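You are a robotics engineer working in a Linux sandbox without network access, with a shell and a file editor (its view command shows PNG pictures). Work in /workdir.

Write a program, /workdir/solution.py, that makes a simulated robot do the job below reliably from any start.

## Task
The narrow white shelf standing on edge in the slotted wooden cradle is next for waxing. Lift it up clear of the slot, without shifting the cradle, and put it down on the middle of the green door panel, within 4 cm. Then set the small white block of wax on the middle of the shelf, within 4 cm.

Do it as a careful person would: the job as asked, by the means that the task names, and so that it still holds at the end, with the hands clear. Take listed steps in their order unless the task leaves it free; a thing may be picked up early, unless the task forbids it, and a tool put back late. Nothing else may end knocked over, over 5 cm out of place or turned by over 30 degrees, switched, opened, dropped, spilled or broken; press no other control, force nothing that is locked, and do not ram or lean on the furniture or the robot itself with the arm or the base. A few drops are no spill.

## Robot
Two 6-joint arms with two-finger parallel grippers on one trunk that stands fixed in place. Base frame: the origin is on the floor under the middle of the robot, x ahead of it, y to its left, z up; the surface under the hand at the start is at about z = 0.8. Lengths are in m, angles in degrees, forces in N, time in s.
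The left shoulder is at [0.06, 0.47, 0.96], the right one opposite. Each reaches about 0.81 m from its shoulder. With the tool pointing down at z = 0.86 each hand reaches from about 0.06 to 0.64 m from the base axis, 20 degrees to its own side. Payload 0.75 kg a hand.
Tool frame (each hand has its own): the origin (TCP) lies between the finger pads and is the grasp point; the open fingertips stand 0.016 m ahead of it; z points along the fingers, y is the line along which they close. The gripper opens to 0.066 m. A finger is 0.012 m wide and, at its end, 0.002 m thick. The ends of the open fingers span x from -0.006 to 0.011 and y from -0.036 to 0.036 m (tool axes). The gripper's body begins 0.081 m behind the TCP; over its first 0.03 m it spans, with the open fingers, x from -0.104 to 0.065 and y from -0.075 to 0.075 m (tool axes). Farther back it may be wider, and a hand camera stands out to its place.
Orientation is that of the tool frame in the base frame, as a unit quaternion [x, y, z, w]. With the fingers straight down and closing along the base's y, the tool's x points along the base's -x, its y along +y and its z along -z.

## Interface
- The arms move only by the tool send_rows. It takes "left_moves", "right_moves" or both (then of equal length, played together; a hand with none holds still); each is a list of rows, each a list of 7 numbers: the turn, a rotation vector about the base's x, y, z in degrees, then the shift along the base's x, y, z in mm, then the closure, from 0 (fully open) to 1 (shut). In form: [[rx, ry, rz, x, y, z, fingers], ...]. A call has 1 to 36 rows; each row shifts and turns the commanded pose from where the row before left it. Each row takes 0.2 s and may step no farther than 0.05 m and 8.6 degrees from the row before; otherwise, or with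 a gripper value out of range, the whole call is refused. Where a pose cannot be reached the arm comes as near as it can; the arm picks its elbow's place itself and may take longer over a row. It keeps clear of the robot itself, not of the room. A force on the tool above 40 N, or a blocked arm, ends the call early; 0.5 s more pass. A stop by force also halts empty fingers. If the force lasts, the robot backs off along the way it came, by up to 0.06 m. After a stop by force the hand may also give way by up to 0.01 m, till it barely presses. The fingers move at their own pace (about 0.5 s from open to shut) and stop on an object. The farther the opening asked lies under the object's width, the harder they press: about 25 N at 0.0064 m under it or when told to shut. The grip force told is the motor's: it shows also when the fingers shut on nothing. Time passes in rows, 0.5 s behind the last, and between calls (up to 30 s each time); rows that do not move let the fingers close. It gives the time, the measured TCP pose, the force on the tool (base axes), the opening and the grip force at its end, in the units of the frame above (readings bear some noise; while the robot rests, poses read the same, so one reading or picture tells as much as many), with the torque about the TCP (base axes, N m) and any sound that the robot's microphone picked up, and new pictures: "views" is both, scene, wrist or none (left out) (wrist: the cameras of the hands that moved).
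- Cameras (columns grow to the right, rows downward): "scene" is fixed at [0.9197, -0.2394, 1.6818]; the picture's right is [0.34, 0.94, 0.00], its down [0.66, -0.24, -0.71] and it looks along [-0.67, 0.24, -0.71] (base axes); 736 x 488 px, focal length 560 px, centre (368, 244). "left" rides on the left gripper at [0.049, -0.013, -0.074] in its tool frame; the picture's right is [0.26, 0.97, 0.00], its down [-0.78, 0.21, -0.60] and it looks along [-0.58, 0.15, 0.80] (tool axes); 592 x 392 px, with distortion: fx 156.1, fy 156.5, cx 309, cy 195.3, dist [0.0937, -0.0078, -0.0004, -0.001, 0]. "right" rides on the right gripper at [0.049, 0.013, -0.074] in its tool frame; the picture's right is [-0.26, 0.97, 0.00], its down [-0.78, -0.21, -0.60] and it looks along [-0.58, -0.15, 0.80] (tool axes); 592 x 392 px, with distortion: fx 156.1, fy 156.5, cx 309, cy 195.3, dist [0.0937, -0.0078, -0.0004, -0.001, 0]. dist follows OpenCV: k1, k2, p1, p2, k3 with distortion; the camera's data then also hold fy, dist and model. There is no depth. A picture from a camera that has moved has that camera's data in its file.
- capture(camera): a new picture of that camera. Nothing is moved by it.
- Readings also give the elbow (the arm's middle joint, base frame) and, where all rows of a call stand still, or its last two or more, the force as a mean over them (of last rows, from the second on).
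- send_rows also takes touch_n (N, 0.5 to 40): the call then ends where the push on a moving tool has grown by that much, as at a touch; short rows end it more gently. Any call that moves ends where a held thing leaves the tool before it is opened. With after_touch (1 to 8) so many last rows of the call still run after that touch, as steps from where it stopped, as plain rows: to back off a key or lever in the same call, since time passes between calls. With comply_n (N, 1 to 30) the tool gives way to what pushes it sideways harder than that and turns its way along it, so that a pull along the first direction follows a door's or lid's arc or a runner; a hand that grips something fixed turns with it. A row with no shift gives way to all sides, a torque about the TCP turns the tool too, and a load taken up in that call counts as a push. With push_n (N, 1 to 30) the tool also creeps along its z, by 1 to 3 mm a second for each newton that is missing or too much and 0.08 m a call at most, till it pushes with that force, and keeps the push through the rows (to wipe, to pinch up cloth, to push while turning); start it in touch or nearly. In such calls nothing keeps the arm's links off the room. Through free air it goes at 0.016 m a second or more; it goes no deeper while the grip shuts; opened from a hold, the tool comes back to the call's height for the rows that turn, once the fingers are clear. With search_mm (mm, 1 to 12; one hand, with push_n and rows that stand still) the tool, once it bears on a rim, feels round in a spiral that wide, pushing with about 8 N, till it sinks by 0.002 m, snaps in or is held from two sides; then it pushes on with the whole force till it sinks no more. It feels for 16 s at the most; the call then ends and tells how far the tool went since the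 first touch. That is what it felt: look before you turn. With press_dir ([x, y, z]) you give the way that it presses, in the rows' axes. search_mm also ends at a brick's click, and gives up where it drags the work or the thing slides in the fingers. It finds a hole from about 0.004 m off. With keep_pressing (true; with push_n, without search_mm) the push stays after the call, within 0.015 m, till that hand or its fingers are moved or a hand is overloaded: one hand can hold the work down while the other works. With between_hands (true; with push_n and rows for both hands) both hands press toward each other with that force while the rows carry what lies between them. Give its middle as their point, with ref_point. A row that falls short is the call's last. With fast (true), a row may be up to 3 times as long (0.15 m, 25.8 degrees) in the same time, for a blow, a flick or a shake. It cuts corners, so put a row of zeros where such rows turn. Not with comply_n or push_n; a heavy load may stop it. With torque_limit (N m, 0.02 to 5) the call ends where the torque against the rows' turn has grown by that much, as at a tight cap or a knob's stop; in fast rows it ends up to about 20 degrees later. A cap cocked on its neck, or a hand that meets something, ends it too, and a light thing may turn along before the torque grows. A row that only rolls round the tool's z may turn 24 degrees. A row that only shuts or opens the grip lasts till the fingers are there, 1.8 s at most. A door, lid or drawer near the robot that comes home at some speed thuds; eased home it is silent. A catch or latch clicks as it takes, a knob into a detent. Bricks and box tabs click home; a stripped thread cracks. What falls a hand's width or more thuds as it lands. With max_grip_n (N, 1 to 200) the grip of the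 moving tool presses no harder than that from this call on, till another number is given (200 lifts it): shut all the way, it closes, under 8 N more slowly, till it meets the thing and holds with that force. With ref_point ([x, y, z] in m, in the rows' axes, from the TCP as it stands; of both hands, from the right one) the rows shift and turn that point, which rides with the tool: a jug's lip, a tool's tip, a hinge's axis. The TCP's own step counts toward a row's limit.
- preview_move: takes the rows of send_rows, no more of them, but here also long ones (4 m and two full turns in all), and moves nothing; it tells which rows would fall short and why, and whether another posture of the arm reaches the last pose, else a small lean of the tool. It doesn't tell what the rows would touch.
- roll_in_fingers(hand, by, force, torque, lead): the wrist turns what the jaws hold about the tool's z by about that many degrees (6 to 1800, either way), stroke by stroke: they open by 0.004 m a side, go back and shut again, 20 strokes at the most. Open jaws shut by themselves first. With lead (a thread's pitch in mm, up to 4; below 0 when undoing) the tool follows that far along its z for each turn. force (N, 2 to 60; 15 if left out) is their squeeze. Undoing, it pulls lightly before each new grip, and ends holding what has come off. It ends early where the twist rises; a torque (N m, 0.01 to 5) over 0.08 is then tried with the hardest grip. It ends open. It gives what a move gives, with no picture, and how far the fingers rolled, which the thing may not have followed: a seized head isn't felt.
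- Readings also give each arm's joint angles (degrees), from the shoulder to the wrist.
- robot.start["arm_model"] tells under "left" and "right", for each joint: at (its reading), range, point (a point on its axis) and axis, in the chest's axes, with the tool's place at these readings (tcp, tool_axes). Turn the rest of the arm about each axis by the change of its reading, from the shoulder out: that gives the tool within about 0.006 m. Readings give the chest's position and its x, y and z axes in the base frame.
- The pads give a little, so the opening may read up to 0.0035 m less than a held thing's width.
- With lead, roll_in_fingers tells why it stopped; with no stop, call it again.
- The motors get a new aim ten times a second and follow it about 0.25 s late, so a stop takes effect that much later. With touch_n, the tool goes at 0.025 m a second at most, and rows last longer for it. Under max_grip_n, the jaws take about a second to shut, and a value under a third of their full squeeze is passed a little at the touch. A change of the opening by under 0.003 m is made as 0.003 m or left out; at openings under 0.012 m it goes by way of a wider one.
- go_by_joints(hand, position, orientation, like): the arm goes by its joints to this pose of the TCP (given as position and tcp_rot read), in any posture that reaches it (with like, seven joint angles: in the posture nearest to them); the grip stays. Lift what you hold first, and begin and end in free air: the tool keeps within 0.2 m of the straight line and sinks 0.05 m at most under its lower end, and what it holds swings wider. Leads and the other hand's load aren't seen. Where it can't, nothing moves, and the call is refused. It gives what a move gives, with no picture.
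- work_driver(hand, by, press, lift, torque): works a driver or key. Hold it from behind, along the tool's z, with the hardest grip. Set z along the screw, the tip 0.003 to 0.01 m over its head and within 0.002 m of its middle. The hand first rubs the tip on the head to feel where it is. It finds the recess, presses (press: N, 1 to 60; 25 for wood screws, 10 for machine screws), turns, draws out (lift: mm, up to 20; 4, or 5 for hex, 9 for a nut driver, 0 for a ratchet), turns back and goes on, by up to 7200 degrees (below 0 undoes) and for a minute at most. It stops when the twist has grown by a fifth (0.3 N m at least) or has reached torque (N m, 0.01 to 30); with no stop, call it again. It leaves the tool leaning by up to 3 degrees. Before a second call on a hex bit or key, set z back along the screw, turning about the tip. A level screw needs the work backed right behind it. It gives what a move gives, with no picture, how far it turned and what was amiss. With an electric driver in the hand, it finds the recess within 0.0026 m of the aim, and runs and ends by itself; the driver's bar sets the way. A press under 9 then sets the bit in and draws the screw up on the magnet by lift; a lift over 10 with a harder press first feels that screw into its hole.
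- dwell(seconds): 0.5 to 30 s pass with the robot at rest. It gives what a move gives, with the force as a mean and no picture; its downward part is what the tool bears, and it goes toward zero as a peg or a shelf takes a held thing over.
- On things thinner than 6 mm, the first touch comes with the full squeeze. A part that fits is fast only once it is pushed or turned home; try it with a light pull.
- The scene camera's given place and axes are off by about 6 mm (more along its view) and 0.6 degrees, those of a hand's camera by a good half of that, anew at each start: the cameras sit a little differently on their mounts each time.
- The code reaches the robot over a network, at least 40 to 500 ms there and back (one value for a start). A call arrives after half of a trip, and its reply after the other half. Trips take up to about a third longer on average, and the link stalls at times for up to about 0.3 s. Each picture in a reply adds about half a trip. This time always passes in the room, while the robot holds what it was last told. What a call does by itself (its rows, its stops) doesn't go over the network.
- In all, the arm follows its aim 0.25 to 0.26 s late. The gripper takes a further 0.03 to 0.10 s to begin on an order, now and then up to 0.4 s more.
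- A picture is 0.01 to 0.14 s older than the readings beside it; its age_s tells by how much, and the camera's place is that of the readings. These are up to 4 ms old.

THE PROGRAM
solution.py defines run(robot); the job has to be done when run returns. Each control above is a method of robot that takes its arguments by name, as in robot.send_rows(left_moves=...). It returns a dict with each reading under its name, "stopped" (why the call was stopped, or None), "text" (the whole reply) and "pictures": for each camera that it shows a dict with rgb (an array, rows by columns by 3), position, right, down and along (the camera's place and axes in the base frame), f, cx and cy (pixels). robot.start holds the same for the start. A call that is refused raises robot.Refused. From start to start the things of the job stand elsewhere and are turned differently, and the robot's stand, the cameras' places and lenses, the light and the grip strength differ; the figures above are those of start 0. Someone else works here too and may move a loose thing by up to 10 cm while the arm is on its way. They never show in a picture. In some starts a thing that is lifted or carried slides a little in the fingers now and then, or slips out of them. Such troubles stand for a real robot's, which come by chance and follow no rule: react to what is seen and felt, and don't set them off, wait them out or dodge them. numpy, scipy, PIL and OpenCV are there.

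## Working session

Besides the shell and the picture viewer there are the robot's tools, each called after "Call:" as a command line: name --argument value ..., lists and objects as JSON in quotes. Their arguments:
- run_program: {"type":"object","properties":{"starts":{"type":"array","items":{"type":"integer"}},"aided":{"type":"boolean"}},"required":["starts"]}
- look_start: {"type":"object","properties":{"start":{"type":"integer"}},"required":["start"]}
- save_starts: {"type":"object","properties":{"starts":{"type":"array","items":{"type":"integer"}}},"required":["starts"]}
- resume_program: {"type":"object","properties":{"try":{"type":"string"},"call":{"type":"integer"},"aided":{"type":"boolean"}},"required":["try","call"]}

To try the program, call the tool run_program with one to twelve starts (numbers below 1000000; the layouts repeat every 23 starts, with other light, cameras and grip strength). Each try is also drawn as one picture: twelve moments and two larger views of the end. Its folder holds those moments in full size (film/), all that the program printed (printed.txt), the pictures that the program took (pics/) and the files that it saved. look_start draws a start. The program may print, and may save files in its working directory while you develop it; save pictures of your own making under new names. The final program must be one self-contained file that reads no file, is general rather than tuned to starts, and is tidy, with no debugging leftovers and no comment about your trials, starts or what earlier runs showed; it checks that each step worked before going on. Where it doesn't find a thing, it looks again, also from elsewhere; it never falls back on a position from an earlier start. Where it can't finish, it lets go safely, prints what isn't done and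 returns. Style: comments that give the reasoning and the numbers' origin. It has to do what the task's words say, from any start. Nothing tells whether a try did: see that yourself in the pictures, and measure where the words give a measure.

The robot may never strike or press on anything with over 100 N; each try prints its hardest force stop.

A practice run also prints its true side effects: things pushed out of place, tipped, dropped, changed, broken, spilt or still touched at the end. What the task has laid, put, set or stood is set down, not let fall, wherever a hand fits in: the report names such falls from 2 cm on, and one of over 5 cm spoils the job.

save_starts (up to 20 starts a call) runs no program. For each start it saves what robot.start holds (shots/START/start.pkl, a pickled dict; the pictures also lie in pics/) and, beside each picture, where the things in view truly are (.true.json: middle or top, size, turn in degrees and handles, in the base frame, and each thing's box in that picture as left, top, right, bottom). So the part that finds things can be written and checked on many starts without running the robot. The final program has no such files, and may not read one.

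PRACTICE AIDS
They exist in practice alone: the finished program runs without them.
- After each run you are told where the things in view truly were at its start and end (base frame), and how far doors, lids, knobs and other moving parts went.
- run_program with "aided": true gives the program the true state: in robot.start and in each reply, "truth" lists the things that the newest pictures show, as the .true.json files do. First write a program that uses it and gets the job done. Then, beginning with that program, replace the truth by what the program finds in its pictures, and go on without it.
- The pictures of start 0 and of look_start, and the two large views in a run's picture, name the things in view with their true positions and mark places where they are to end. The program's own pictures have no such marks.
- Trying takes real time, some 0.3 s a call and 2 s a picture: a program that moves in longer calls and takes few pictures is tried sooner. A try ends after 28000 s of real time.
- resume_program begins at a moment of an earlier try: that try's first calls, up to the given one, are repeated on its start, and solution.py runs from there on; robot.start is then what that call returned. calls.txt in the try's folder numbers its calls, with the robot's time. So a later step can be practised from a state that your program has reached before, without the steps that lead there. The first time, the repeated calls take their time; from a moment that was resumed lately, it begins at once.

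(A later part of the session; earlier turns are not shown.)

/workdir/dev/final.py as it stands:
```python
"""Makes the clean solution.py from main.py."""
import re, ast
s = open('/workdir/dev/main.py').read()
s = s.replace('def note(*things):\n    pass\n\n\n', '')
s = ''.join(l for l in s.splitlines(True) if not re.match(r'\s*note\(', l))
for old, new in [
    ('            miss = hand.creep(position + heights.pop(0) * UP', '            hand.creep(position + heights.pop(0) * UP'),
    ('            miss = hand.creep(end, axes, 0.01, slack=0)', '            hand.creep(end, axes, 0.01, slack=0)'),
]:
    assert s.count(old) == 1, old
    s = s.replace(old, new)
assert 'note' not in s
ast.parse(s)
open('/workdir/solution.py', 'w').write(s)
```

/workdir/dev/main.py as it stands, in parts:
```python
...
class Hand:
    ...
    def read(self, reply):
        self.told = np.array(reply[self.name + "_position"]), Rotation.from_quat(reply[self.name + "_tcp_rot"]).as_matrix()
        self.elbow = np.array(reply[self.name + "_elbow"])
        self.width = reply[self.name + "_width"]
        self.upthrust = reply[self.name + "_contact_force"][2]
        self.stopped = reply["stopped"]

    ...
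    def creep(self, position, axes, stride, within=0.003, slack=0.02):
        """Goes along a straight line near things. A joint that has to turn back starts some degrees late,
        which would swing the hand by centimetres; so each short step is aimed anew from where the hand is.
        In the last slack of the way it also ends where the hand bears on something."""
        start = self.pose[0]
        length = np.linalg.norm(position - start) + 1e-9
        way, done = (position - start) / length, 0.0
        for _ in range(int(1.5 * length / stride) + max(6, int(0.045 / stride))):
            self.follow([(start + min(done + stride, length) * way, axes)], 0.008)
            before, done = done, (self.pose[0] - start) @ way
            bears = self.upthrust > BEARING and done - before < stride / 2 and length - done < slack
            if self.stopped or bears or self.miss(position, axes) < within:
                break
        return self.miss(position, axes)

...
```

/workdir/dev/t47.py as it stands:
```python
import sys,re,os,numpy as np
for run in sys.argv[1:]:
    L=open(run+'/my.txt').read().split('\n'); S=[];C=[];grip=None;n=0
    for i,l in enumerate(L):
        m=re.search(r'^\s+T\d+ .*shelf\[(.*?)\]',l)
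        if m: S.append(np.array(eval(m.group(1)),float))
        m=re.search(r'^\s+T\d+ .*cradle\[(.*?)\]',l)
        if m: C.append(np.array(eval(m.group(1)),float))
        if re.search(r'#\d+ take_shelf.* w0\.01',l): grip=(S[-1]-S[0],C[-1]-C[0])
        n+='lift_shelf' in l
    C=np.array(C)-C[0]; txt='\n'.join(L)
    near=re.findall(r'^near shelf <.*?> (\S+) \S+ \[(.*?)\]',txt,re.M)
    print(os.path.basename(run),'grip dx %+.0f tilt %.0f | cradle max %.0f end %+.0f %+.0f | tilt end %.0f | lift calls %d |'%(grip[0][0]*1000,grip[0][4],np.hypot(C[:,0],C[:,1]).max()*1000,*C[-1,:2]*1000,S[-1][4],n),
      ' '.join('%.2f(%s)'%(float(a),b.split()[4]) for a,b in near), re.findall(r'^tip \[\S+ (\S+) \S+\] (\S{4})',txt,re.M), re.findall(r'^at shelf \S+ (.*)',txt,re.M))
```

```bash
cd /workdir && cp dev/clean_v6.py solution.py; python3 dev/t47.py runs/022*
```

```text
022_start101 grip dx +0 tilt 1 | cradle max 0 end +0 +0 | tilt end 1 | lift calls 15 | 0.87(-3.9) 0.84(-4.0) [('3.5', '0.38')] ['[-0.4 0.1 0.2]']
022_start104 grip dx -1 tilt 0 | cradle max 1 end -1 +0 | tilt end 1 | lift calls 27 | 0.83(2.6) 0.72(0.5) [('0.8', '0.39')] ['[0.3 -0.7 0.2]']
022_start123 grip dx +1 tilt 0 | cradle max 1 end +1 +0 | tilt end 0 | lift calls 14 | 0.81(0.1) 0.80(0.2) [('-1.7', '0.41')] ['[0.8 -1.1 1.0]']
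022_start124 grip dx +0 tilt 0 | cradle max 0 end +0 +0 | tilt end 1 | lift calls 15 | 0.90(-4.3) 0.83(-4.3) [('3.5', '0.36')] ['[-1.0 0.3 0.2]']
022_start125 grip dx +0 tilt 0 | cradle max 1 end +1 +0 | tilt end 0 | lift calls 16 | 0.89(-2.2) 0.83(-2.5) [('1.0', '0.30')] ['[0.1 -0.5 0.9]']
022_start17 grip dx +0 tilt 0 | cradle max 2 end -1 +0 | tilt end 1 | lift calls 21 | 0.83(-1.7) 0.69(-1.6) [('-3.0', '0.40')] ['[-1.2 0.4 -2.6]']
022_start48 grip dx +0 tilt 0 | cradle max 0 end +0 +0 | tilt end 1 | lift calls 18 | 0.81(-2.2) 0.68(-0.4) [('2.3', '0.34')] ['[0.6 0.2 -0.1]']
022_start58 grip dx -2 tilt 0 | cradle max 3 end -1 +0 | tilt end 1 | lift calls 17 | 0.85(2.6) 0.79(1.3) [('2.8', '0.47')] ['[0.1 0.8 -3.2]']
```

```bash
cd /workdir/dev && grep "lift_shelf\|^lift" ../runs/022_start104/my.txt | cut -c1-100 | head -30; python3 - <<'EOF'
s=open('main.py').read()
old='''        In the last slack of the way it also ends where the hand bears on something."""'''
new='''        Steps worth 45 mm are spare for that. In the last slack of the way it also ends where the hand
        bears on something."""'''
assert old in s; s=s.replace(old,new)
open('main.py','w').write(s)
EOF
python3 final.py; cp ../solution.py clean_v7.py; diff clean_v6.py clean_v7.py; md5sum ../solution.py
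```

```text
        #17 lift_shelf left t34 p[0.4915, 0.2241, 0.9191] w0.0157 F[-7.1, 1.9, 0.0]
        #18 lift_shelf left t35 p[0.4912, 0.2244, 0.9191] w0.0157 F[-9.6, 2.0, -1.7]
        #19 lift_shelf left t36 p[0.4912, 0.2243, 0.9192] w0.0157 F[-4.8, 1.2, -1.9]
        #20 lift_shelf left t37 p[0.4912, 0.2243, 0.9192] w0.0157 F[-1.4, 0.8, -1.7]
        #21 lift_shelf left t38 p[0.4911, 0.2243, 0.9193] w0.0157 F[1.2, 0.7, -2.1]
        #22 lift_shelf left t38 p[0.4911, 0.2243, 0.9193] w0.0157 F[-2.7, 1.7, -4.3]
        #23 lift_shelf left t39 p[0.4911, 0.2243, 0.9194] w0.0157 F[-2.2, -0.4, -5.3]
        #24 lift_shelf left t40 p[0.4917, 0.2247, 0.9199] w0.0157 F[5.7, -2.2, -4.2]
        #25 lift_shelf left t41 p[0.4915, 0.2247, 0.9199] w0.0157 F[2.6, -0.6, -6.8]
        #26 lift_shelf left t42 p[0.4915, 0.2246, 0.9199] w0.0157 F[11.8, -2.6, -5.3]
        #27 lift_shelf left t43 p[0.4913, 0.2236, 0.9201] w0.0157 F[16.7, -4.9, -3.6]
        #28 lift_shelf left t44 p[0.4912, 0.2239, 0.92] w0.0157 F[6.6, -2.4, -8.6]
        #29 lift_shelf left t45 p[0.491, 0.2239, 0.9202] w0.0157 F[6.9, -4.0, -9.4]
        #30 lift_shelf left t46 p[0.4912, 0.2244, 0.921] w0.0157 F[5.9, -3.5, -10.1]
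        #31 lift_shelf left t46 p[0.491, 0.224, 0.9215] w0.0157 F[10.4, -3.6, -8.5]
        #32 lift_shelf left t47 p[0.4907, 0.2241, 0.9215] w0.0157 F[0.2, -0.2, -12.8]
        #33 lift_shelf left t48 p[0.4906, 0.2248, 0.9218] w0.0157 F[-1.1, -0.5, -15.9]
        #34 lift_shelf left t49 p[0.4917, 0.2245, 0.9248] w0.0157 F[-2.6, 0.2, -14.4]
        #35 lift_shelf left t50 p[0.4919, 0.2243, 0.9284] w0.0157 F[-0.1, -0.4, -15.1]
        #36 lift_shelf left t51 p[0.4916, 0.2239, 0.9359] w0.0157 F[-0.8, 1.0, -14.9]
        #37 lift_shelf left t52 p[0.4922, 0.2229, 0.9431] w0.0157 F[-1.3, 0.0, -14.7]
        #38 lift_shelf left t52 p[0.4923, 0.2235, 0.9502] w0.0157 F[-1.2, -0.7, -15.5]
        #39 lift_shelf left t53 p[0.4919, 0.2246, 0.9572] w0.0157 F[-0.3, 0.0, -15.1]
        #40 lift_shelf left t54 p[0.4921, 0.2247, 0.9641] w0.0157 F[-0.3, -0.2, -14.6]
        #41 lift_shelf left t55 p[0.4927, 0.2246, 0.9714] w0.0157 F[0.3, 0.1, -15.2]
        #42 lift_shelf left t56 p[0.4922, 0.2245, 0.978] w0.0157 F[0.9, -0.3, -14.3]
lift 0.001364
        #43 lift_shelf left t58 p[0.4955, 0.2231, 1.0391] w0.0157 F[1.1, -1.1, -15.1]
445,446c445,447
< # From the gripper's data: its widest opening, a finger's width, and how far the tips stand ahead of the TCP.
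< OPENING, FINGERTIP, TIP_AHEAD = 0.066, 0.012, 0.016
---
> # From the gripper's data: its widest opening, a finger's width, how far the tips stand ahead of
> # the TCP, and how far the left camera stands beside it (toward the tool's -y).
> OPENING, FINGERTIP, TIP_AHEAD, CAMERA_BESIDE = 0.066, 0.012, 0.016, 0.013
561c562,563
<         In the last slack of the way it also ends where the hand bears on something."""
---
>         Steps worth 45 mm are spare for that. In the last slack of the way it also ends where the hand
>         bears on something."""
565c567
<         for _ in range(int(1.5 * length / stride) + 6):
---
>         for _ in range(int(1.5 * length / stride) + max(6, int(0.045 / stride))):
602,609c604,612
<         wedge = np.array([[min(0.75 * y, -0.45 * y), y, TIP_AHEAD] for y in np.linspace(-0.012, 0.012, 25)])
<         tips = np.array([[x, y, 0] for x in np.arange(0, 0.018, 0.0005) for y in np.arange(-0.009, 0.009, 0.00025)])
<         inner, outer = (sample(view.light, view.pixels(position + (tips[:, None] + wedge + [gap, 0, 0]) @ axes.T))
<                         for gap in (-0.001, 0.001))
<         # All that is lighter than the fingers counts the same, so that edges behind them don't mislead.
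<         dark = np.median(inner[tips[:, 0] == 0])
<         shown = (ramp(outer - dark, 0.1, 0.5) - ramp(inner - dark, 0.1, 0.5)).mean(1)
<         if shown.max() > 0.5:
---
>         wedge = np.array([[min(0.7 * y, -0.42 * y), y, TIP_AHEAD] for y in np.linspace(-0.008, 0.008, 25)])
>         tips = np.mgrid[-0.002:0.02:0.00025, -0.009:0.009:0.00025, 0:1].reshape(3, -1).T
>         lines = np.array([view.pixels(position + (tips[:, None] + wedge + [gap, 0, 0]) @ axes.T)
>                           for gap in (-0.002, -0.0005, 0.0005, 0.002)])
>         # Each step counts as a share of the contrast round it, so that a bright ground doesn't draw the tip aside.
>         deep, inner, outer, beyond = sample(view.sharp.mean(2), lines)
>         dark = ramp(sample(view.light, lines[0]), -0.5, -0.8)
>         shown = (dark * (outer - inner) / (np.abs(beyond - deep) + 15)).mean(1)
>         if shown.max() > 0.2:
857c860
<         hand.travel(position + 0.13 * UP + behind * shelf.axes[:, 0], axes)
---
>         hand.travel(position + 0.13 * UP + behind * shelf.axes[:, 0] + CAMERA_BESIDE * axes[:, 1], axes)
858a862,864
>         # For the looks the hand steps aside till its camera is 5 mm from the strip's middle. The strip
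>         # then hides the shelf's white faces, whose foot would be taken for its edge.
>         aside = (CAMERA_BESIDE - hand.camera_shift - 0.005) * axes[:, 1]
870c876
<             miss = hand.move(position + height * UP, axes, 0.02, 0.003, 6)
---
>             miss = hand.move(position + aside + height * UP, axes, 0.02, 0.003, 6)
887a894,895
>         # Till all its joints have turned back, the hand swerves by a third of a stride; so the first are short.
>         hand.creep(position + 0.008 * UP, axes, 0.002, 0.0025)
b8f3c10d306adcfb5de4e1872c583d24  ../solution.py
```

Call:
run_program --starts '[127,128,129,130,131,132,133,134,135,136,137,138]'

```text
start 127: the program ran to its end; ended at 173 s after 117 calls; force stops 0; side effects: none; picture: runs/023_start127/film.png
truly, at the start (base frame, m): narrow shelf middle [0.489, 0.22, 0.878], turned -90.0 degrees; small door middle [0.424, -0.037, 0.808], turned 175.0 degrees; wax block middle [0.36, 0.117, 0.812], turned -97.0 degrees; edging cradle middle [0.489, 0.22, 0.83], turned -90.0 degrees; pencilled batten middle [0.569, -0.21, 0.809], turned -180.0 degrees
truly, at the end (base frame, m): narrow shelf middle [0.425, -0.036, 0.824], turned -5.0 degrees; small door middle [0.424, -0.037, 0.808], turned 175.0 degrees; wax block middle [0.431, -0.021, 0.844], turned -54.0 degrees; pencilled batten middle [0.569, -0.21, 0.809], turned -180.0 degrees; slice of bread middle [0.39, -0.479, 0.807]; edging cradle middle [0.489, 0.22, 0.83], turned -90.0 degrees; tin of wax middle [0.819, -0.135, 0.862], turned -87.0 degrees

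start 128: the program ran to its end; ended at 134 s after 104 calls; force stops 0; side effects: none; picture: runs/023_start128/film.png
truly, at the start (base frame, m): narrow shelf middle [0.43, 0.12, 0.878], turned -90.0 degrees; small door middle [0.295, -0.23, 0.808], turned -90.0 degrees; wax block middle [0.337, -0.026, 0.812], turned 166.0 degrees; edging cradle middle [0.43, 0.12, 0.83], turned -90.0 degrees; pencilled batten middle [0.51, -0.31, 0.809], turned -180.0 degrees; pot of worktop oil middle [0.6, 0.15, 0.833], turned -90.0 degrees
truly, at the end (base frame, m): narrow shelf middle [0.327, -0.234, 0.824], turned -110.0 degrees; small door middle [0.295, -0.23, 0.808], turned -90.0 degrees; wax block middle [0.324, -0.229, 0.844], turned 129.0 degrees; slice of bread middle [0.34, -0.579, 0.807]; pencilled batten middle [0.51, -0.31, 0.809], turned -180.0 degrees; slice of bread middle [0.35, -0.719, 0.807]

start 129: the program ran to its end; ended at 160 s after 120 calls; force stops 0; side effects: none; picture: runs/023_start129/film.png
truly, at the start (base frame, m): narrow shelf middle [0.44, 0.12, 0.878], turned -90.0 degrees; small door middle [0.305, -0.23, 0.808], turned -90.0 degrees; wax block middle [0.295, 0.05, 0.812], turned -111.0 degrees; edging cradle middle [0.44, 0.12, 0.83], turned -90.0 degrees; pot of worktop oil middle [0.61, 0.15, 0.833], turned -90.0 degrees; pencilled batten middle [0.52, -0.31, 0.809], turned 180.0 degrees
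truly, at the end (base frame, m): narrow shelf middle [0.312, -0.234, 0.824], turned -107.0 degrees; small door middle [0.305, -0.23, 0.808], turned -90.0 degrees; wax block middle [0.313, -0.223, 0.844], turned -136.0 degrees; slice of bread middle [0.34, -0.579, 0.807]; pencilled batten middle [0.52, -0.31, 0.809], turned 180.0 degrees; slice of bread middle [0.349, -0.719, 0.807]

start 130: the program ran to its end; ended at 168 s after 112 calls; force stops 0; side effects: none; picture: runs/023_start130/film.png
truly, at the start (base frame, m): narrow shelf middle [0.48, 0.187, 0.878], turned -90.0 degrees; small door middle [0.345, -0.163, 0.808], turned -90.0 degrees; wax block middle [0.322, 0.141, 0.812], turned 171.0 degrees; edging cradle middle [0.48, 0.187, 0.83], turned -90.0 degrees; pot of worktop oil middle [0.65, 0.217, 0.833], turned -90.0 degrees; pencilled batten middle [0.56, -0.243, 0.809], turned 180.0 degrees; paint pot middle [0.68, 0.37, 0.833], turned -90.0 degrees
truly, at the end (base frame, m): narrow shelf middle [0.343, -0.162, 0.824], turned -91.0 degrees; small door middle [0.345, -0.163, 0.808], turned -90.0 degrees; wax block middle [0.335, -0.168, 0.844], turned 113.0 degrees; slice of bread middle [0.34, -0.579, 0.807]; pencilled batten middle [0.56, -0.243, 0.809], turned 180.0 degrees; edging cradle middle [0.481, 0.187, 0.83], turned -90.0 degrees

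start 131: the program ran to its end; ended at 139 s after 97 calls; force stops 0; side effects: none; picture: runs/023_start131/film.png
truly, at the start (base frame, m): narrow shelf middle [0.53, 0.278, 0.878], turned -90.0 degrees; small door middle [0.395, -0.072, 0.808], turned -90.0 degrees; wax block middle [0.387, 0.324, 0.812], turned 28.0 degrees; slice of bread middle [0.39, -0.479, 0.807]; slice of bread middle [0.4, -0.619, 0.807]; edging cradle middle [0.53, 0.278, 0.83], turned -90.0 degrees; sandwich press plate middle [0.723, -0.65, 0.893], turned to -0.0 degrees (shut 0.0, open 100.0); side plate middle [0.41, -0.83, 0.81], turned -180.0 degrees; sandwich press middle [0.746, -0.65, 0.834], turned -90.0 degrees; pencilled batten middle [0.61, -0.152, 0.809], turned -180.0 degrees
truly, at the end (base frame, m): narrow shelf middle [0.385, -0.07, 0.824], turned -91.0 degrees; small door middle [0.395, -0.072, 0.808], turned -90.0 degrees; wax block middle [0.387, -0.079, 0.844], turned -61.0 degrees; slice of bread middle [0.39, -0.479, 0.807]; pencilled batten middle [0.61, -0.152, 0.809], turned -180.0 degrees; edging cradle middle [0.53, 0.278, 0.83], turned -90.0 degrees; slice of bread middle [0.4, -0.619, 0.807]
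truly, parts that move: sandwich press plate turns from 0 (shut) to 100 (open) degrees: -0 at the start, -0 to -0 on the way, -0 at the end

start 132: the program ran to its end; ended at 190 s after 115 calls; force stops 0; side effects: none; picture: runs/023_start132/film.png
truly, at the start (base frame, m): narrow shelf middle [0.48, 0.199, 0.878], turned -90.0 degrees; small door middle [0.345, -0.151, 0.808], turned -90.0 degrees; wax block middle [0.283, 0.108, 0.812], turned -85.0 degrees; edging cradle middle [0.48, 0.199, 0.83], turned -90.0 degrees; pencilled batten middle [0.56, -0.231, 0.809], turned 180.0 degrees
truly, at the end (base frame, m): narrow shelf middle [0.338, -0.151, 0.824], turned -91.0 degrees; small door middle [0.345, -0.151, 0.808], turned -90.0 degrees; wax block middle [0.348, -0.145, 0.844], turned -68.0 degrees; slice of bread middle [0.34, -0.529, 0.807]; pencilled batten middle [0.56, -0.231, 0.809], turned 180.0 degrees; slice of bread middle [0.349, -0.669, 0.807]; edging cradle middle [0.481, 0.199, 0.83], turned -90.0 degrees

start 133: the program ran to its end; ended at 267 s after 148 calls; force stops 0; side effects: none; picture: runs/023_start133/film.png
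truly, at the start (base frame, m): narrow shelf middle [0.48, 0.18, 0.878], turned -90.0 degrees; small door middle [0.345, -0.17, 0.808], turned -90.0 degrees; wax block middle [0.372, 0.184, 0.812], turned -49.0 degrees; edging cradle middle [0.48, 0.18, 0.83], turned -90.0 degrees; pot of worktop oil middle [0.65, 0.21, 0.833], turned -90.0 degrees; paint pot middle [0.68, 0.37, 0.833], turned -90.0 degrees; pencilled batten middle [0.56, -0.25, 0.809], turned -180.0 degrees
truly, at the end (base frame, m): narrow shelf middle [0.343, -0.171, 0.824], turned -90.0 degrees; small door middle [0.345, -0.17, 0.808], turned -90.0 degrees; wax block middle [0.347, -0.165, 0.844], turned -45.0 degrees; slice of bread middle [0.34, -0.579, 0.807]; pencilled batten middle [0.56, -0.25, 0.809], turned -180.0 degrees; edging cradle middle [0.48, 0.18, 0.83], turned -90.0 degrees

start 134: the program ran to its end; ended at 142 s after 99 calls; force stops 0; side effects: none; picture: runs/023_start134/film.png
truly, at the start (base frame, m): narrow shelf middle [0.48, 0.13, 0.878], turned -90.0 degrees; small door middle [0.345, -0.22, 0.808], turned -90.0 degrees; wax block middle [0.353, 0.094, 0.812], turned 71.0 degrees; edging cradle middle [0.48, 0.13, 0.83], turned -90.0 degrees; pot of worktop oil middle [0.65, 0.16, 0.833], turned -90.0 degrees
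truly, at the end (base frame, m): narrow shelf middle [0.338, -0.218, 0.824], turned -102.0 degrees; small door middle [0.345, -0.22, 0.808], turned -90.0 degrees; wax block middle [0.345, -0.213, 0.844], turned 42.0 degrees; slice of bread middle [0.34, -0.529, 0.807]; pencilled batten middle [0.56, -0.3, 0.809], turned 180.0 degrees; slice of bread middle [0.349, -0.669, 0.807]; sandwich press plate middle [0.673, -0.7, 0.893], turned to -0.0 degrees (shut 0.0, open 100.0)
truly, parts that move: sandwich press plate turns from 0 (shut) to 100 (open) degrees: -0 at the start, -0 to -0 on the way, -0 at the end

start 135: the program ran to its end; ended at 176 s after 131 calls; force stops 0; side effects: none; picture: runs/023_start135/film.png
truly, at the start (base frame, m): narrow shelf middle [0.48, 0.155, 0.878], turned -90.0 degrees; small door middle [0.326, -0.129, 0.808], turned 88.0 degrees; wax block middle [0.35, 0.162, 0.812], turned 149.0 degrees; edging cradle middle [0.48, 0.155, 0.83], turned -90.0 degrees; pencilled batten middle [0.56, -0.275, 0.809], turned -180.0 degrees
truly, at the end (base frame, m): narrow shelf middle [0.325, -0.13, 0.824], turned -92.0 degrees; small door middle [0.326, -0.129, 0.808], turned 88.0 degrees; wax block middle [0.336, -0.132, 0.844], turned 26.0 degrees; slice of bread middle [0.34, -0.479, 0.807]; pencilled batten middle [0.56, -0.275, 0.809], turned -180.0 degrees; slice of bread middle [0.35, -0.619, 0.807]; sandwich press plate middle [0.673, -0.65, 0.893], turned to -0.0 degrees (shut 0.0, open 100.0)
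truly, parts that move: sandwich press plate turns from 0 (shut) to 100 (open) degrees: -0 at the start, -0 to -0 on the way, -0 at the end

start 136: the program ran to its end; ended at 165 s after 117 calls; force stops 0; side effects: none; picture: runs/023_start136/film.png
truly, at the start (base frame, m): narrow shelf middle [0.48, 0.272, 0.878], turned -90.0 degrees; small door middle [0.297, -0.012, 0.808], turned 92.0 degrees; wax block middle [0.262, 0.186, 0.812], turned -162.0 degrees; slice of bread middle [0.34, -0.479, 0.807]; slice of bread middle [0.35, -0.619, 0.807]; edging cradle middle [0.48, 0.272, 0.83], turned -90.0 degrees; sandwich press plate middle [0.673, -0.65, 0.893], turned to -0.0 degrees (shut 0.0, open 100.0); sandwich press middle [0.696, -0.65, 0.834], turned -90.0 degrees; pencilled batten middle [0.56, -0.158, 0.809], turned -180.0 degrees; side plate middle [0.36, -0.83, 0.81], turned -180.0 degrees; pot of worktop oil middle [0.65, 0.302, 0.833], turned -90.0 degrees
truly, at the end (base frame, m): narrow shelf middle [0.298, -0.014, 0.824], turned -90.0 degrees; small door middle [0.297, -0.012, 0.808], turned 92.0 degrees; wax block middle [0.301, -0.021, 0.844], turned 116.0 degrees; pencilled batten middle [0.56, -0.158, 0.809], turned -180.0 degrees; slice of bread middle [0.34, -0.479, 0.807]; edging cradle middle [0.479, 0.272, 0.83], turned -90.0 degrees
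truly, parts that move: sandwich press plate turns from 0 (shut) to 100 (open) degrees: -0 at the start, -0 to -0 on the way, -0 at the end

start 137: the program ran to its end; ended at 138 s after 109 calls; force stops 0; side effects: none; picture: runs/023_start137/film.png
truly, at the start (base frame, m): narrow shelf middle [0.48, 0.151, 0.878], turned -90.0 degrees; small door middle [0.324, -0.161, 0.808], turned 91.0 degrees; wax block middle [0.255, 0.087, 0.812], turned 46.0 degrees; edging cradle middle [0.48, 0.151, 0.83], turned -90.0 degrees; pencilled batten middle [0.56, -0.279, 0.809], turned -180.0 degrees
truly, at the end (base frame, m): narrow shelf middle [0.319, -0.163, 0.824], turned -91.0 degrees; small door middle [0.324, -0.161, 0.808], turned 91.0 degrees; wax block middle [0.327, -0.161, 0.844], turned 52.0 degrees; slice of bread middle [0.34, -0.579, 0.807]; pencilled batten middle [0.56, -0.279, 0.809], turned -180.0 degrees; slice of bread middle [0.35, -0.719, 0.807]

start 138: the program ran to its end; ended at 135 s after 93 calls; force stops 0; side effects: none; picture: runs/023_start138/film.png
truly, at the start (base frame, m): narrow shelf middle [0.48, 0.311, 0.878], turned -90.0 degrees; small door middle [0.345, -0.039, 0.808], turned -90.0 degrees; wax block middle [0.278, 0.306, 0.812], turned 39.0 degrees; slice of bread middle [0.34, -0.479, 0.807]; slice of bread middle [0.35, -0.619, 0.807]; edging cradle middle [0.48, 0.311, 0.83], turned -90.0 degrees; sandwich press plate middle [0.673, -0.65, 0.893], turned to -0.0 degrees (shut 0.0, open 100.0); pot of worktop oil middle [0.65, 0.341, 0.833], turned -90.0 degrees; sandwich press middle [0.696, -0.65, 0.834], turned -90.0 degrees; paint pot middle [0.68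, 0.47, 0.833], turned -90.0 degrees; side plate middle [0.36, -0.83, 0.81], turned -180.0 degrees
truly, at the end (base frame, m): narrow shelf middle [0.337, -0.036, 0.824], turned -93.0 degrees; small door middle [0.345, -0.039, 0.808], turned -90.0 degrees; wax block middle [0.336, -0.043, 0.844], turned -59.0 degrees; pencilled batten middle [0.56, -0.119, 0.809], turned -180.0 degrees; slice of bread middle [0.34, -0.479, 0.807]; edging cradle middle [0.481, 0.311, 0.83], turned -90.0 degrees
truly, parts that move: sandwich press plate turns from 0 (shut) to 100 (open) degrees: -0 at the start, -0 to -0 on the way, -0 at the end
```

```bash
cd /workdir && md5sum solution.py && cat runs/023*/printed.txt | head -3; cat > dev/t48.py <<'EOF'
import re,glob,os,numpy as np
E=[]
for run in sorted(glob.glob('/workdir/runs/01[1-9]*')):
    if not os.path.exists(run+'/my.txt'): continue
    th={}
    for l in open(run+'/my.txt'):
        if re.match(r'\s+T\d+',l):
            for k,v in re.findall(r'(\w+)\[(.*?)\]',l): th[k]=np.array(eval(v)[:2],float)
        m=re.match(r'measured <(\S+) (\S+) .*?> <(\S+) (\S+) ',l)
        if m:
            v=np.array(m.groups(),float); E.append((os.path.basename(run),(v[2:]-v[:2])*1000,(th['shelf']-th['door'])*1000))
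d=np.array([a-b for _,a,b in E]); print(len(d),d.mean(0).round(1),d.std(0).round(1),np.percentile(np.hypot(*d.T),[50,90,99,100]).round(1))
for (r,a,b),e in zip(E,d):
    if np.hypot(*e)>5 or int(r.split('start')[1])%23 in (13,14): print(r,'L%d'%(int(r.split('start')[1])%23),a.round(),b.round())
EOF
python3 dev/t48.py
```

```text
b8f3c10d306adcfb5de4e1872c583d24  solution.py
209 [-0.2 -0.2] [3. 2.] [ 1.   3.  20.1 24.4]
011_start17 L17 [ 22. -22.] [ 8. -2.]
011_start26 L3 [-13.  42.] [-32.  50.]
011_start26 L3 [-24.   4.] [-42.  13.]
011_start26 L3 [-24.   4.] [-42.  13.]
011_start26 L3 [-24.   4.] [-42.  13.]
013_start59 L13 [21. -2.] [21. -2.]
013_start59 L13 [21. -2.] [21. -2.]
013_start60 L14 [-5.  0.] [-4.  1.]
013_start60 L14 [-4.  0.] [-4.  1.]
014_start36 L13 [9. 4.] [9. 5.]
014_start36 L13 [9. 4.] [9. 5.]
014_start37 L14 [13.  4.] [14.  4.]
014_start37 L14 [13.  4.] [14.  4.]
014_start37 L14 [13.  4.] [14.  4.]
015_start82 L13 [17. -1.] [17. -1.]
015_start82 L13 [17. -1.] [17. -1.]
015_start83 L14 [15.  0.] [17.  0.]
015_start83 L14 [15.  0.] [17.  0.]
015_start83 L14 [15.  0.] [17.  0.]
```

View /workdir/runs/023_start128/film.png

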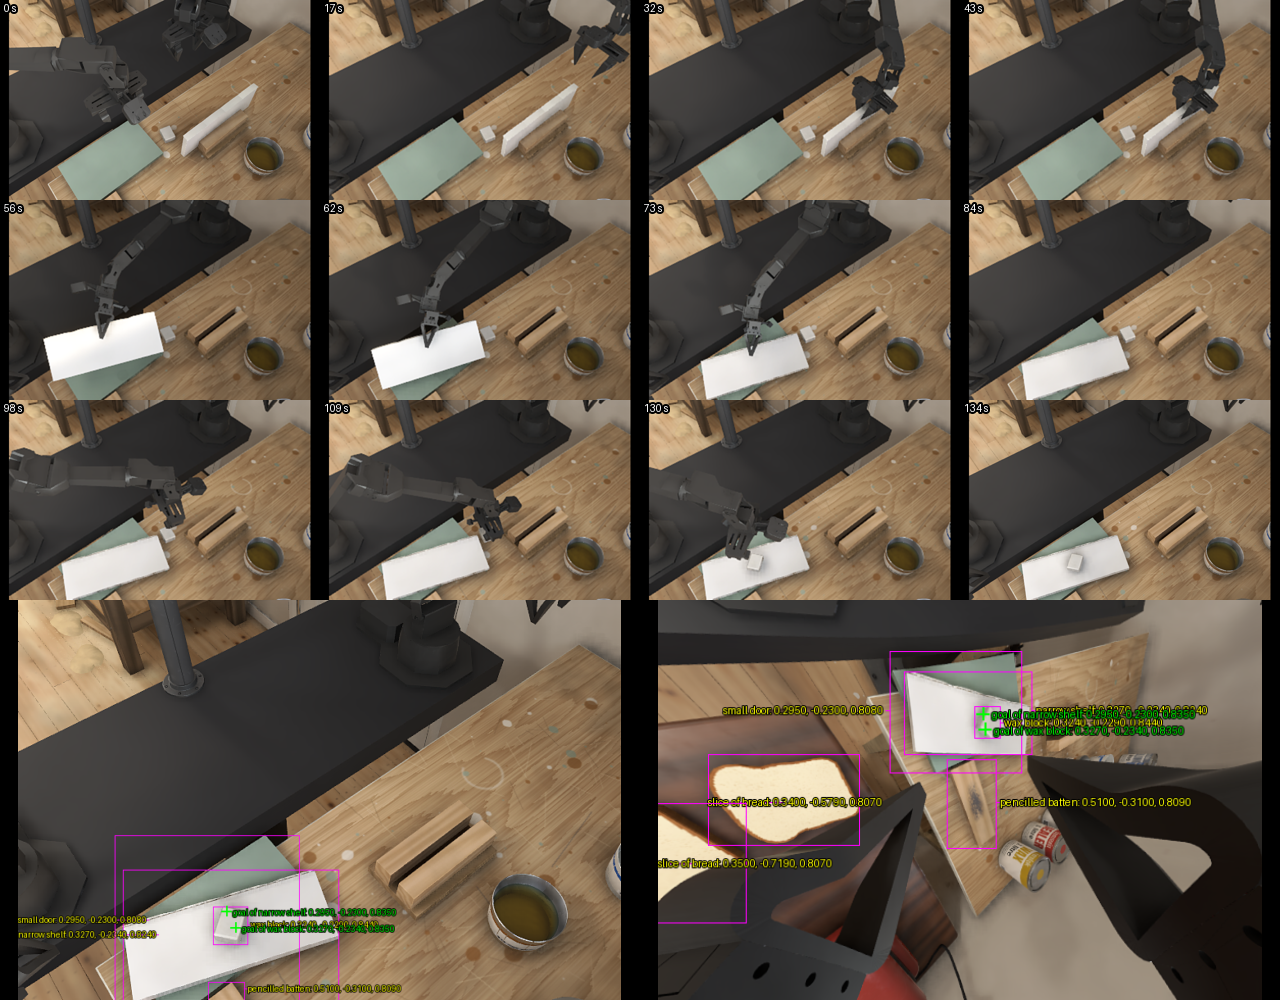

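View /workdir/runs/023_start133/film.png

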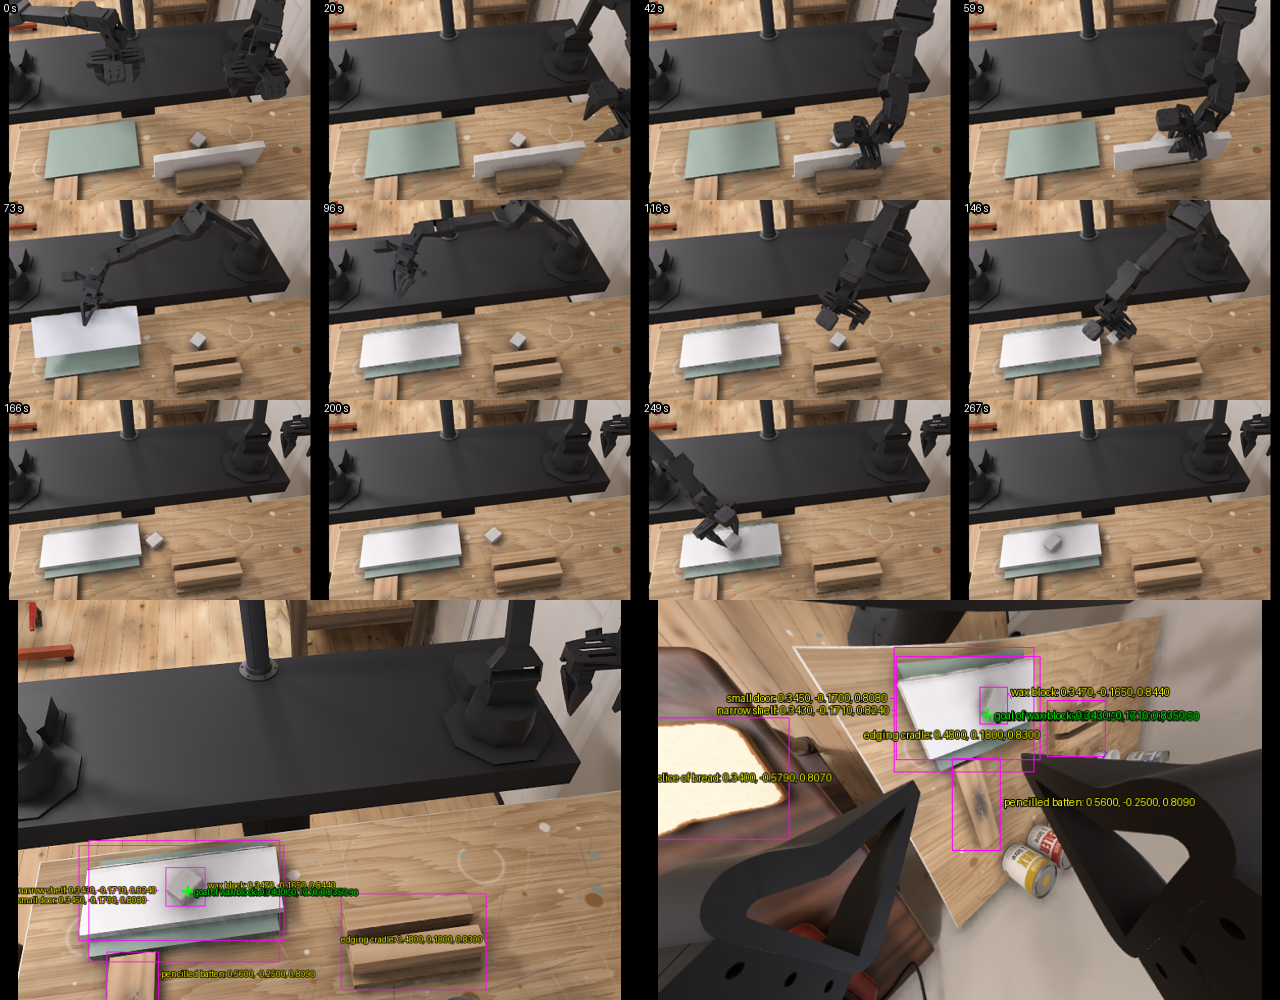

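Call:
run_program --starts '[139,140,141,142,143,144,145,146,147,148,149,151]'

```text
start 139: the program ran to its end; ended at 132 s after 97 calls; force stops 0; side effects: none; picture: runs/024_start139/film.png
truly, at the start (base frame, m): narrow shelf middle [0.53, 0.18, 0.878], turned -90.0 degrees; small door middle [0.395, -0.17, 0.808], turned -90.0 degrees; wax block middle [0.366, 0.064, 0.812], turned -94.0 degrees; edging cradle middle [0.53, 0.18, 0.83], turned -90.0 degrees
truly, at the end (base frame, m): narrow shelf middle [0.395, -0.17, 0.824], turned -95.0 degrees; small door middle [0.395, -0.17, 0.808], turned -90.0 degrees; wax block middle [0.404, -0.167, 0.844], turned -133.0 degrees; slice of bread middle [0.39, -0.479, 0.807]; pencilled batten middle [0.61, -0.25, 0.809], turned 180.0 degrees; slice of bread middle [0.399, -0.619, 0.807]; sandwich press plate middle [0.723, -0.65, 0.893], turned to -0.0 degrees (shut 0.0, open 100.0)
truly, parts that move: sandwich press plate turns from 0 (shut) to 100 (open) degrees: -0 at the start, -0 to -0 on the way, -0 at the end

start 140: the program ran to its end; ended at 254 s after 177 calls; force stops 0; side effects: none; picture: runs/024_start140/film.png
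truly, at the start (base frame, m): narrow shelf middle [0.48, 0.143, 0.878], turned -90.0 degrees; small door middle [0.345, -0.207, 0.808], turned -90.0 degrees; wax block middle [0.366, 0.104, 0.812], turned 52.0 degrees; edging cradle middle [0.48, 0.143, 0.83], turned -90.0 degrees; pencilled batten middle [0.56, -0.287, 0.809], turned 180.0 degrees; pot of worktop oil middle [0.65, 0.173, 0.833], turned -90.0 degrees
truly, at the end (base frame, m): narrow shelf middle [0.337, -0.207, 0.824], turned -101.0 degrees; small door middle [0.345, -0.207, 0.808], turned -90.0 degrees; wax block middle [0.337, -0.202, 0.844], turned 41.0 degrees; slice of bread middle [0.34, -0.529, 0.807]; pencilled batten middle [0.56, -0.287, 0.809], turned 180.0 degrees; slice of bread middle [0.349, -0.669, 0.807]; sandwich press plate middle [0.673, -0.7, 0.893], turned to -0.0 degrees (shut 0.0, open 100.0)
truly, parts that move: sandwich press plate turns from 0 (shut) to 100 (open) degrees: -0 at the start, -0 to -0 on the way, -0 at the end

start 141: the program ran to its end; ended at 156 s after 94 calls; force stops 0; side effects: none; picture: runs/024_start141/film.png
truly, at the start (base frame, m): narrow shelf middle [0.48, 0.217, 0.878], turned -90.0 degrees; small door middle [0.347, -0.052, 0.808], turned 175.0 degrees; wax block middle [0.323, 0.227, 0.812], turned -121.0 degrees; edging cradle middle [0.48, 0.217, 0.83], turned -90.0 degrees; pot of worktop oil middle [0.65, 0.247, 0.833], turned -90.0 degrees; paint pot middle [0.68, 0.42, 0.833], turned -90.0 degrees; pencilled batten middle [0.56, -0.213, 0.809], turned -180.0 degrees
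truly, at the end (base frame, m): narrow shelf middle [0.365, -0.044, 0.824], turned -5.0 degrees; small door middle [0.347, -0.052, 0.808], turned 175.0 degrees; wax block middle [0.366, -0.044, 0.844], turned -63.0 degrees; pencilled batten middle [0.56, -0.213, 0.809], turned -180.0 degrees; slice of bread middle [0.34, -0.529, 0.807]; edging cradle middle [0.48, 0.217, 0.83], turned -90.0 degrees

start 142: the program ran to its end; ended at 172 s after 114 calls; force stops 0; side effects: none; picture: runs/024_start142/film.png
truly, at the start (base frame, m): narrow shelf middle [0.478, 0.22, 0.878], turned -90.0 degrees; small door middle [0.343, -0.13, 0.808], turned -90.0 degrees; wax block middle [0.343, 0.192, 0.812], turned 33.0 degrees; edging cradle middle [0.478, 0.22, 0.83], turned -90.0 degrees; pencilled batten middle [0.558, -0.21, 0.809], turned 180.0 degrees
truly, at the end (base frame, m): narrow shelf middle [0.329, -0.132, 0.824], turned -91.0 degrees; small door middle [0.343, -0.13, 0.808], turned -90.0 degrees; wax block middle [0.32, -0.148, 0.844], turned -71.0 degrees; slice of bread middle [0.39, -0.479, 0.807]; pencilled batten middle [0.558, -0.21, 0.809], turned 180.0 degrees; slice of bread middle [0.399, -0.619, 0.807]; edging cradle middle [0.477, 0.22, 0.83], turned -90.0 degrees

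start 143: the program ran to its end; ended at 209 s after 117 calls; force stops 0; side effects: none; picture: runs/024_start143/film.png
truly, at the start (base frame, m): narrow shelf middle [0.48, 0.132, 0.878], turned -90.0 degrees; small door middle [0.345, -0.218, 0.808], turned -90.0 degrees; wax block middle [0.334, 0.085, 0.812], turned -15.0 degrees; edging cradle middle [0.48, 0.132, 0.83], turned -90.0 degrees; pot of worktop oil middle [0.65, 0.162, 0.833], turned -90.0 degrees; pencilled batten middle [0.56, -0.298, 0.809], turned 180.0 degrees
truly, at the end (base frame, m): narrow shelf middle [0.358, -0.218, 0.824], turned -110.0 degrees; small door middle [0.345, -0.218, 0.808], turned -90.0 degrees; wax block middle [0.359, -0.214, 0.844], turned 40.0 degrees; slice of bread middle [0.34, -0.529, 0.807]; pencilled batten middle [0.56, -0.298, 0.809], turned 180.0 degrees; slice of bread middle [0.349, -0.669, 0.807]; sandwich press plate middle [0.673, -0.7, 0.893], turned to -0.0 degrees (shut 0.0, open 100.0)
truly, parts that move: sandwich press plate turns from 0 (shut) to 100 (open) degrees: -0 at the start, -0 to -0 on the way, -0 at the end

start 144: the program ran to its end; ended at 168 s after 100 calls; force stops 0; side effects: none; picture: runs/024_start144/film.png
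truly, at the start (base frame, m): narrow shelf middle [0.48, 0.251, 0.878], turned -90.0 degrees; small door middle [0.316, -0.121, 0.808], turned 95.0 degrees; wax block middle [0.426, 0.094, 0.812], turned 122.0 degrees; edging cradle middle [0.48, 0.251, 0.83], turned -90.0 degrees; pot of worktop oil middle [0.65, 0.281, 0.833], turned -90.0 degrees; pencilled batten middle [0.56, -0.179, 0.809], turned 180.0 degrees; paint pot middle [0.68, 0.47, 0.833], turned -90.0 degrees
truly, at the end (base frame, m): narrow shelf middle [0.311, -0.121, 0.824], turned -85.0 degrees; small door middle [0.316, -0.121, 0.808], turned 95.0 degrees; wax block middle [0.313, -0.132, 0.844], turned 22.0 degrees; slice of bread middle [0.34, -0.479, 0.807]; pencilled batten middle [0.56, -0.179, 0.809], turned 180.0 degrees; edging cradle middle [0.48, 0.251, 0.83], turned -90.0 degrees

start 145: the program ran to its end; ended at 183 s after 104 calls; force stops 0; side effects: none; picture: runs/024_start145/film.png
truly, at the start (base frame, m): narrow shelf middle [0.48, 0.235, 0.878], turned -90.0 degrees; small door middle [0.345, -0.115, 0.808], turned -90.0 degrees; wax block middle [0.366, 0.104, 0.812], turned 92.0 degrees; edging cradle middle [0.48, 0.235, 0.83], turned -90.0 degrees; pot of worktop oil middle [0.65, 0.265, 0.833], turned -90.0 degrees; pencilled batten middle [0.56, -0.195, 0.809], turned 180.0 degrees; paint pot middle [0.68, 0.42, 0.833], turned -90.0 degrees
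truly, at the end (base frame, m): narrow shelf middle [0.343, -0.115, 0.824], turned -91.0 degrees; small door middle [0.345, -0.115, 0.808], turned -90.0 degrees; wax block middle [0.356, -0.11, 0.844], turned 51.0 degrees; slice of bread middle [0.34, -0.529, 0.807]; pencilled batten middle [0.56, -0.195, 0.809], turned 180.0 degrees; edging cradle middle [0.48, 0.235, 0.83], turned -90.0 degrees; slice of bread middle [0.349, -0.669, 0.807]

start 146: the program ran to its end; ended at 197 s after 128 calls; force stops 0; side effects: none; picture: runs/024_start146/film.png
truly, at the start (base frame, m): narrow shelf middle [0.53, 0.243, 0.878], turned -90.0 degrees; small door middle [0.395, -0.107, 0.808], turned -90.0 degrees; wax block middle [0.364, 0.103, 0.812], turned 177.0 degrees; edging cradle middle [0.53, 0.243, 0.83], turned -90.0 degrees; pencilled batten middle [0.61, -0.187, 0.809], turned -180.0 degrees
truly, at the end (base frame, m): narrow shelf middle [0.377, -0.107, 0.824], turned -91.0 degrees; small door middle [0.395, -0.107, 0.808], turned -90.0 degrees; wax block middle [0.374, -0.105, 0.844], turned 134.0 degrees; slice of bread middle [0.39, -0.529, 0.807]; pencilled batten middle [0.61, -0.187, 0.809], turned -180.0 degrees; edging cradle middle [0.529, 0.243, 0.83], turned -90.0 degrees; slice of bread middle [0.4, -0.669, 0.807]

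start 147: the program ran to its end; ended at 163 s after 98 calls; force stops 0; side effects: none; picture: runs/024_start147/film.png
truly, at the start (base frame, m): narrow shelf middle [0.48, 0.23, 0.878], turned -90.0 degrees; small door middle [0.352, -0.03, 0.808], turned -1.0 degrees; wax block middle [0.359, 0.215, 0.812], turned 19.0 degrees; edging cradle middle [0.48, 0.23, 0.83], turned -90.0 degrees; pencilled batten middle [0.56, -0.2, 0.809], turned -180.0 degrees; pot of worktop oil middle [0.65, 0.26, 0.833], turned -90.0 degrees
truly, at the end (base frame, m): narrow shelf middle [0.372, -0.03, 0.824], turned -12.0 degrees; small door middle [0.352, -0.03, 0.808], turned -1.0 degrees; wax block middle [0.367, -0.043, 0.844], turned -60.0 degrees; pencilled batten middle [0.56, -0.2, 0.809], turned -180.0 degrees; slice of bread middle [0.34, -0.529, 0.807]; edging cradle middle [0.48, 0.23, 0.83], turned -90.0 degrees

start 148: the program ran to its end; ended at 149 s after 112 calls; force stops 0; side effects: none; picture: runs/024_start148/film.png
truly, at the start (base frame, m): narrow shelf middle [0.48, 0.261, 0.878], turned -90.0 degrees; small door middle [0.345, -0.089, 0.808], turned -90.0 degrees; wax block middle [0.37, 0.143, 0.812], turned -160.0 degrees; edging cradle middle [0.48, 0.261, 0.83], turned -90.0 degrees; pencilled batten middle [0.56, -0.169, 0.809], turned 180.0 degrees; pot of worktop oil middle [0.65, 0.291, 0.833], turned -90.0 degrees
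truly, at the end (base frame, m): narrow shelf middle [0.339, -0.089, 0.824], turned -91.0 degrees; small door middle [0.345, -0.089, 0.808], turned -90.0 degrees; wax block middle [0.333, -0.104, 0.844], turned 116.0 degrees; pencilled batten middle [0.56, -0.169, 0.809], turned 180.0 degrees; slice of bread middle [0.34, -0.529, 0.807]; edging cradle middle [0.48, 0.261, 0.83], turned -90.0 degrees

start 149: the program ran to its end; ended at 141 s after 95 calls; force stops 0; side effects: none; picture: runs/024_start149/film.png
truly, at the start (base frame, m): narrow shelf middle [0.48, 0.231, 0.878], turned -90.0 degrees; small door middle [0.345, -0.119, 0.808], turned -90.0 degrees; wax block middle [0.349, 0.249, 0.812], turned 28.0 degrees; edging cradle middle [0.48, 0.231, 0.83], turned -90.0 degrees; pencilled batten middle [0.56, -0.199, 0.809], turned -180.0 degrees
truly, at the end (base frame, m): narrow shelf middle [0.336, -0.118, 0.824], turned -91.0 degrees; small door middle [0.345, -0.119, 0.808], turned -90.0 degrees; wax block middle [0.332, -0.106, 0.844], turned -66.0 degrees; slice of bread middle [0.34, -0.529, 0.807]; pencilled batten middle [0.56, -0.199, 0.809], turned -180.0 degrees; edging cradle middle [0.482, 0.231, 0.83], turned -90.0 degrees

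start 151: the program ran to its end; ended at 183 s after 105 calls; force stops 0; side effects: none; picture: runs/024_start151/film.png
truly, at the start (base frame, m): narrow shelf middle [0.43, 0.12, 0.878], turned -90.0 degrees; small door middle [0.295, -0.23, 0.808], turned -90.0 degrees; wax block middle [0.337, -0.026, 0.812], turned 166.0 degrees; edging cradle middle [0.43, 0.12, 0.83], turned -90.0 degrees; pencilled batten middle [0.51, -0.31, 0.809], turned -180.0 degrees; pot of worktop oil middle [0.6, 0.15, 0.833], turned -90.0 degrees
truly, at the end (base frame, m): narrow shelf middle [0.319, -0.235, 0.824], turned -110.0 degrees; small door middle [0.295, -0.23, 0.808], turned -90.0 degrees; wax block middle [0.323, -0.229, 0.844], turned 129.0 degrees; slice of bread middle [0.34, -0.579, 0.807]; pencilled batten middle [0.51, -0.31, 0.809], turned -180.0 degrees; slice of bread middle [0.35, -0.719, 0.807]
```

```bash
cd /workdir && cat runs/024*/printed.txt | wc -c; python3 - <<'EOF'
import cv2,numpy as np
ims=[]
for r in ('024_start140','024_start146','023_start135'):
    im=cv2.imread(f'/workdir/runs/{r}/film.png')[:600].copy(); cv2.putText(im,r,(1080,590),0,.6,(0,255,255),2); ims.append(im)
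cv2.imwrite('/tmp/a.png',np.vstack(ims))
EOF
ls runs/024_start140/pics | tr '\n' ' '; echo; ls runs/024_start146/pics | tr '\n' ' '; echo; for r in runs/023* runs/024*; do echo -n "$(basename $r | cut -d_ -f2):$(ls $r/pics 2>/dev/null | grep -c 'scene.png') "; done
```

```text
0
000_left.json 000_left.png 000_right.json 000_right.png 000_scene.json 000_scene.png 002_scene.json 002_scene.png 003_right.json 003_right.png 007_left.json 007_left.png 009_scene.json 009_scene.png 010_left.json 010_left.png 013_left.json 013_left.png 017_left.json 017_left.png 050_scene.json 050_scene.png 051_right.json 051_right.png 056_scene.json 056_scene.png 057_right.json 057_right.png 075_scene.json 075_scene.png 076_right.json 076_right.png 079_right.json 079_right.png 082_right.json 082_right.png 086_right.json 086_right.png 095_scene.json 095_scene.png 096_right.json 096_right.png 099_left.json 099_left.png 102_left.json 102_left.png 105_left.json 105_left.png 123_scene.json 123_scene.png 124_right.json 124_right.png 127_left.json 127_left.png 131_left.json 131_left.png 134_left.json 134_left.png 162_scene.json 162_scene.png 163_right.json 163_right.png 166_right.json 166_right.png 169_right.json 169_right.png 173_right.json 173_right.png 201_scene.json 201_scene.png 202_right.json 202_right.png 
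000_left.json 000_left.png 000_right.json 000_right.png 000_scene.json 000_scene.png 002_scene.json 002_scene.png 003_right.json 003_right.png 007_left.json 007_left.png 009_scene.json 009_scene.png 010_left.json 010_left.png 012_left.json 012_left.png 015_left.json 015_left.png 047_scene.json 047_scene.png 048_right.json 048_right.png 054_scene.json 054_scene.png 055_right.json 055_right.png 072_scene.json 072_scene.png 073_right.json 073_right.png 076_right.json 076_right.png 079_right.json 079_right.png 083_right.json 083_right.png 107_scene.json 107_scene.png 108_right.json 108_right.png 111_right.json 111_right.png 115_right.json 115_right.png 118_right.json 118_right.png 149_scene.json 149_scene.png 150_right.json 150_right.png 
start127:8 start128:7 start129:8 start130:8 start131:7 start132:8 start133:9 start134:7 start135:8 start136:8 start137:7 start138:7 start139:7 start140:10 start141:7 start142:8 start143:8 start144:7 start145:7 start146:8 start147:7 start148:8 start149:7 start151:7 
```

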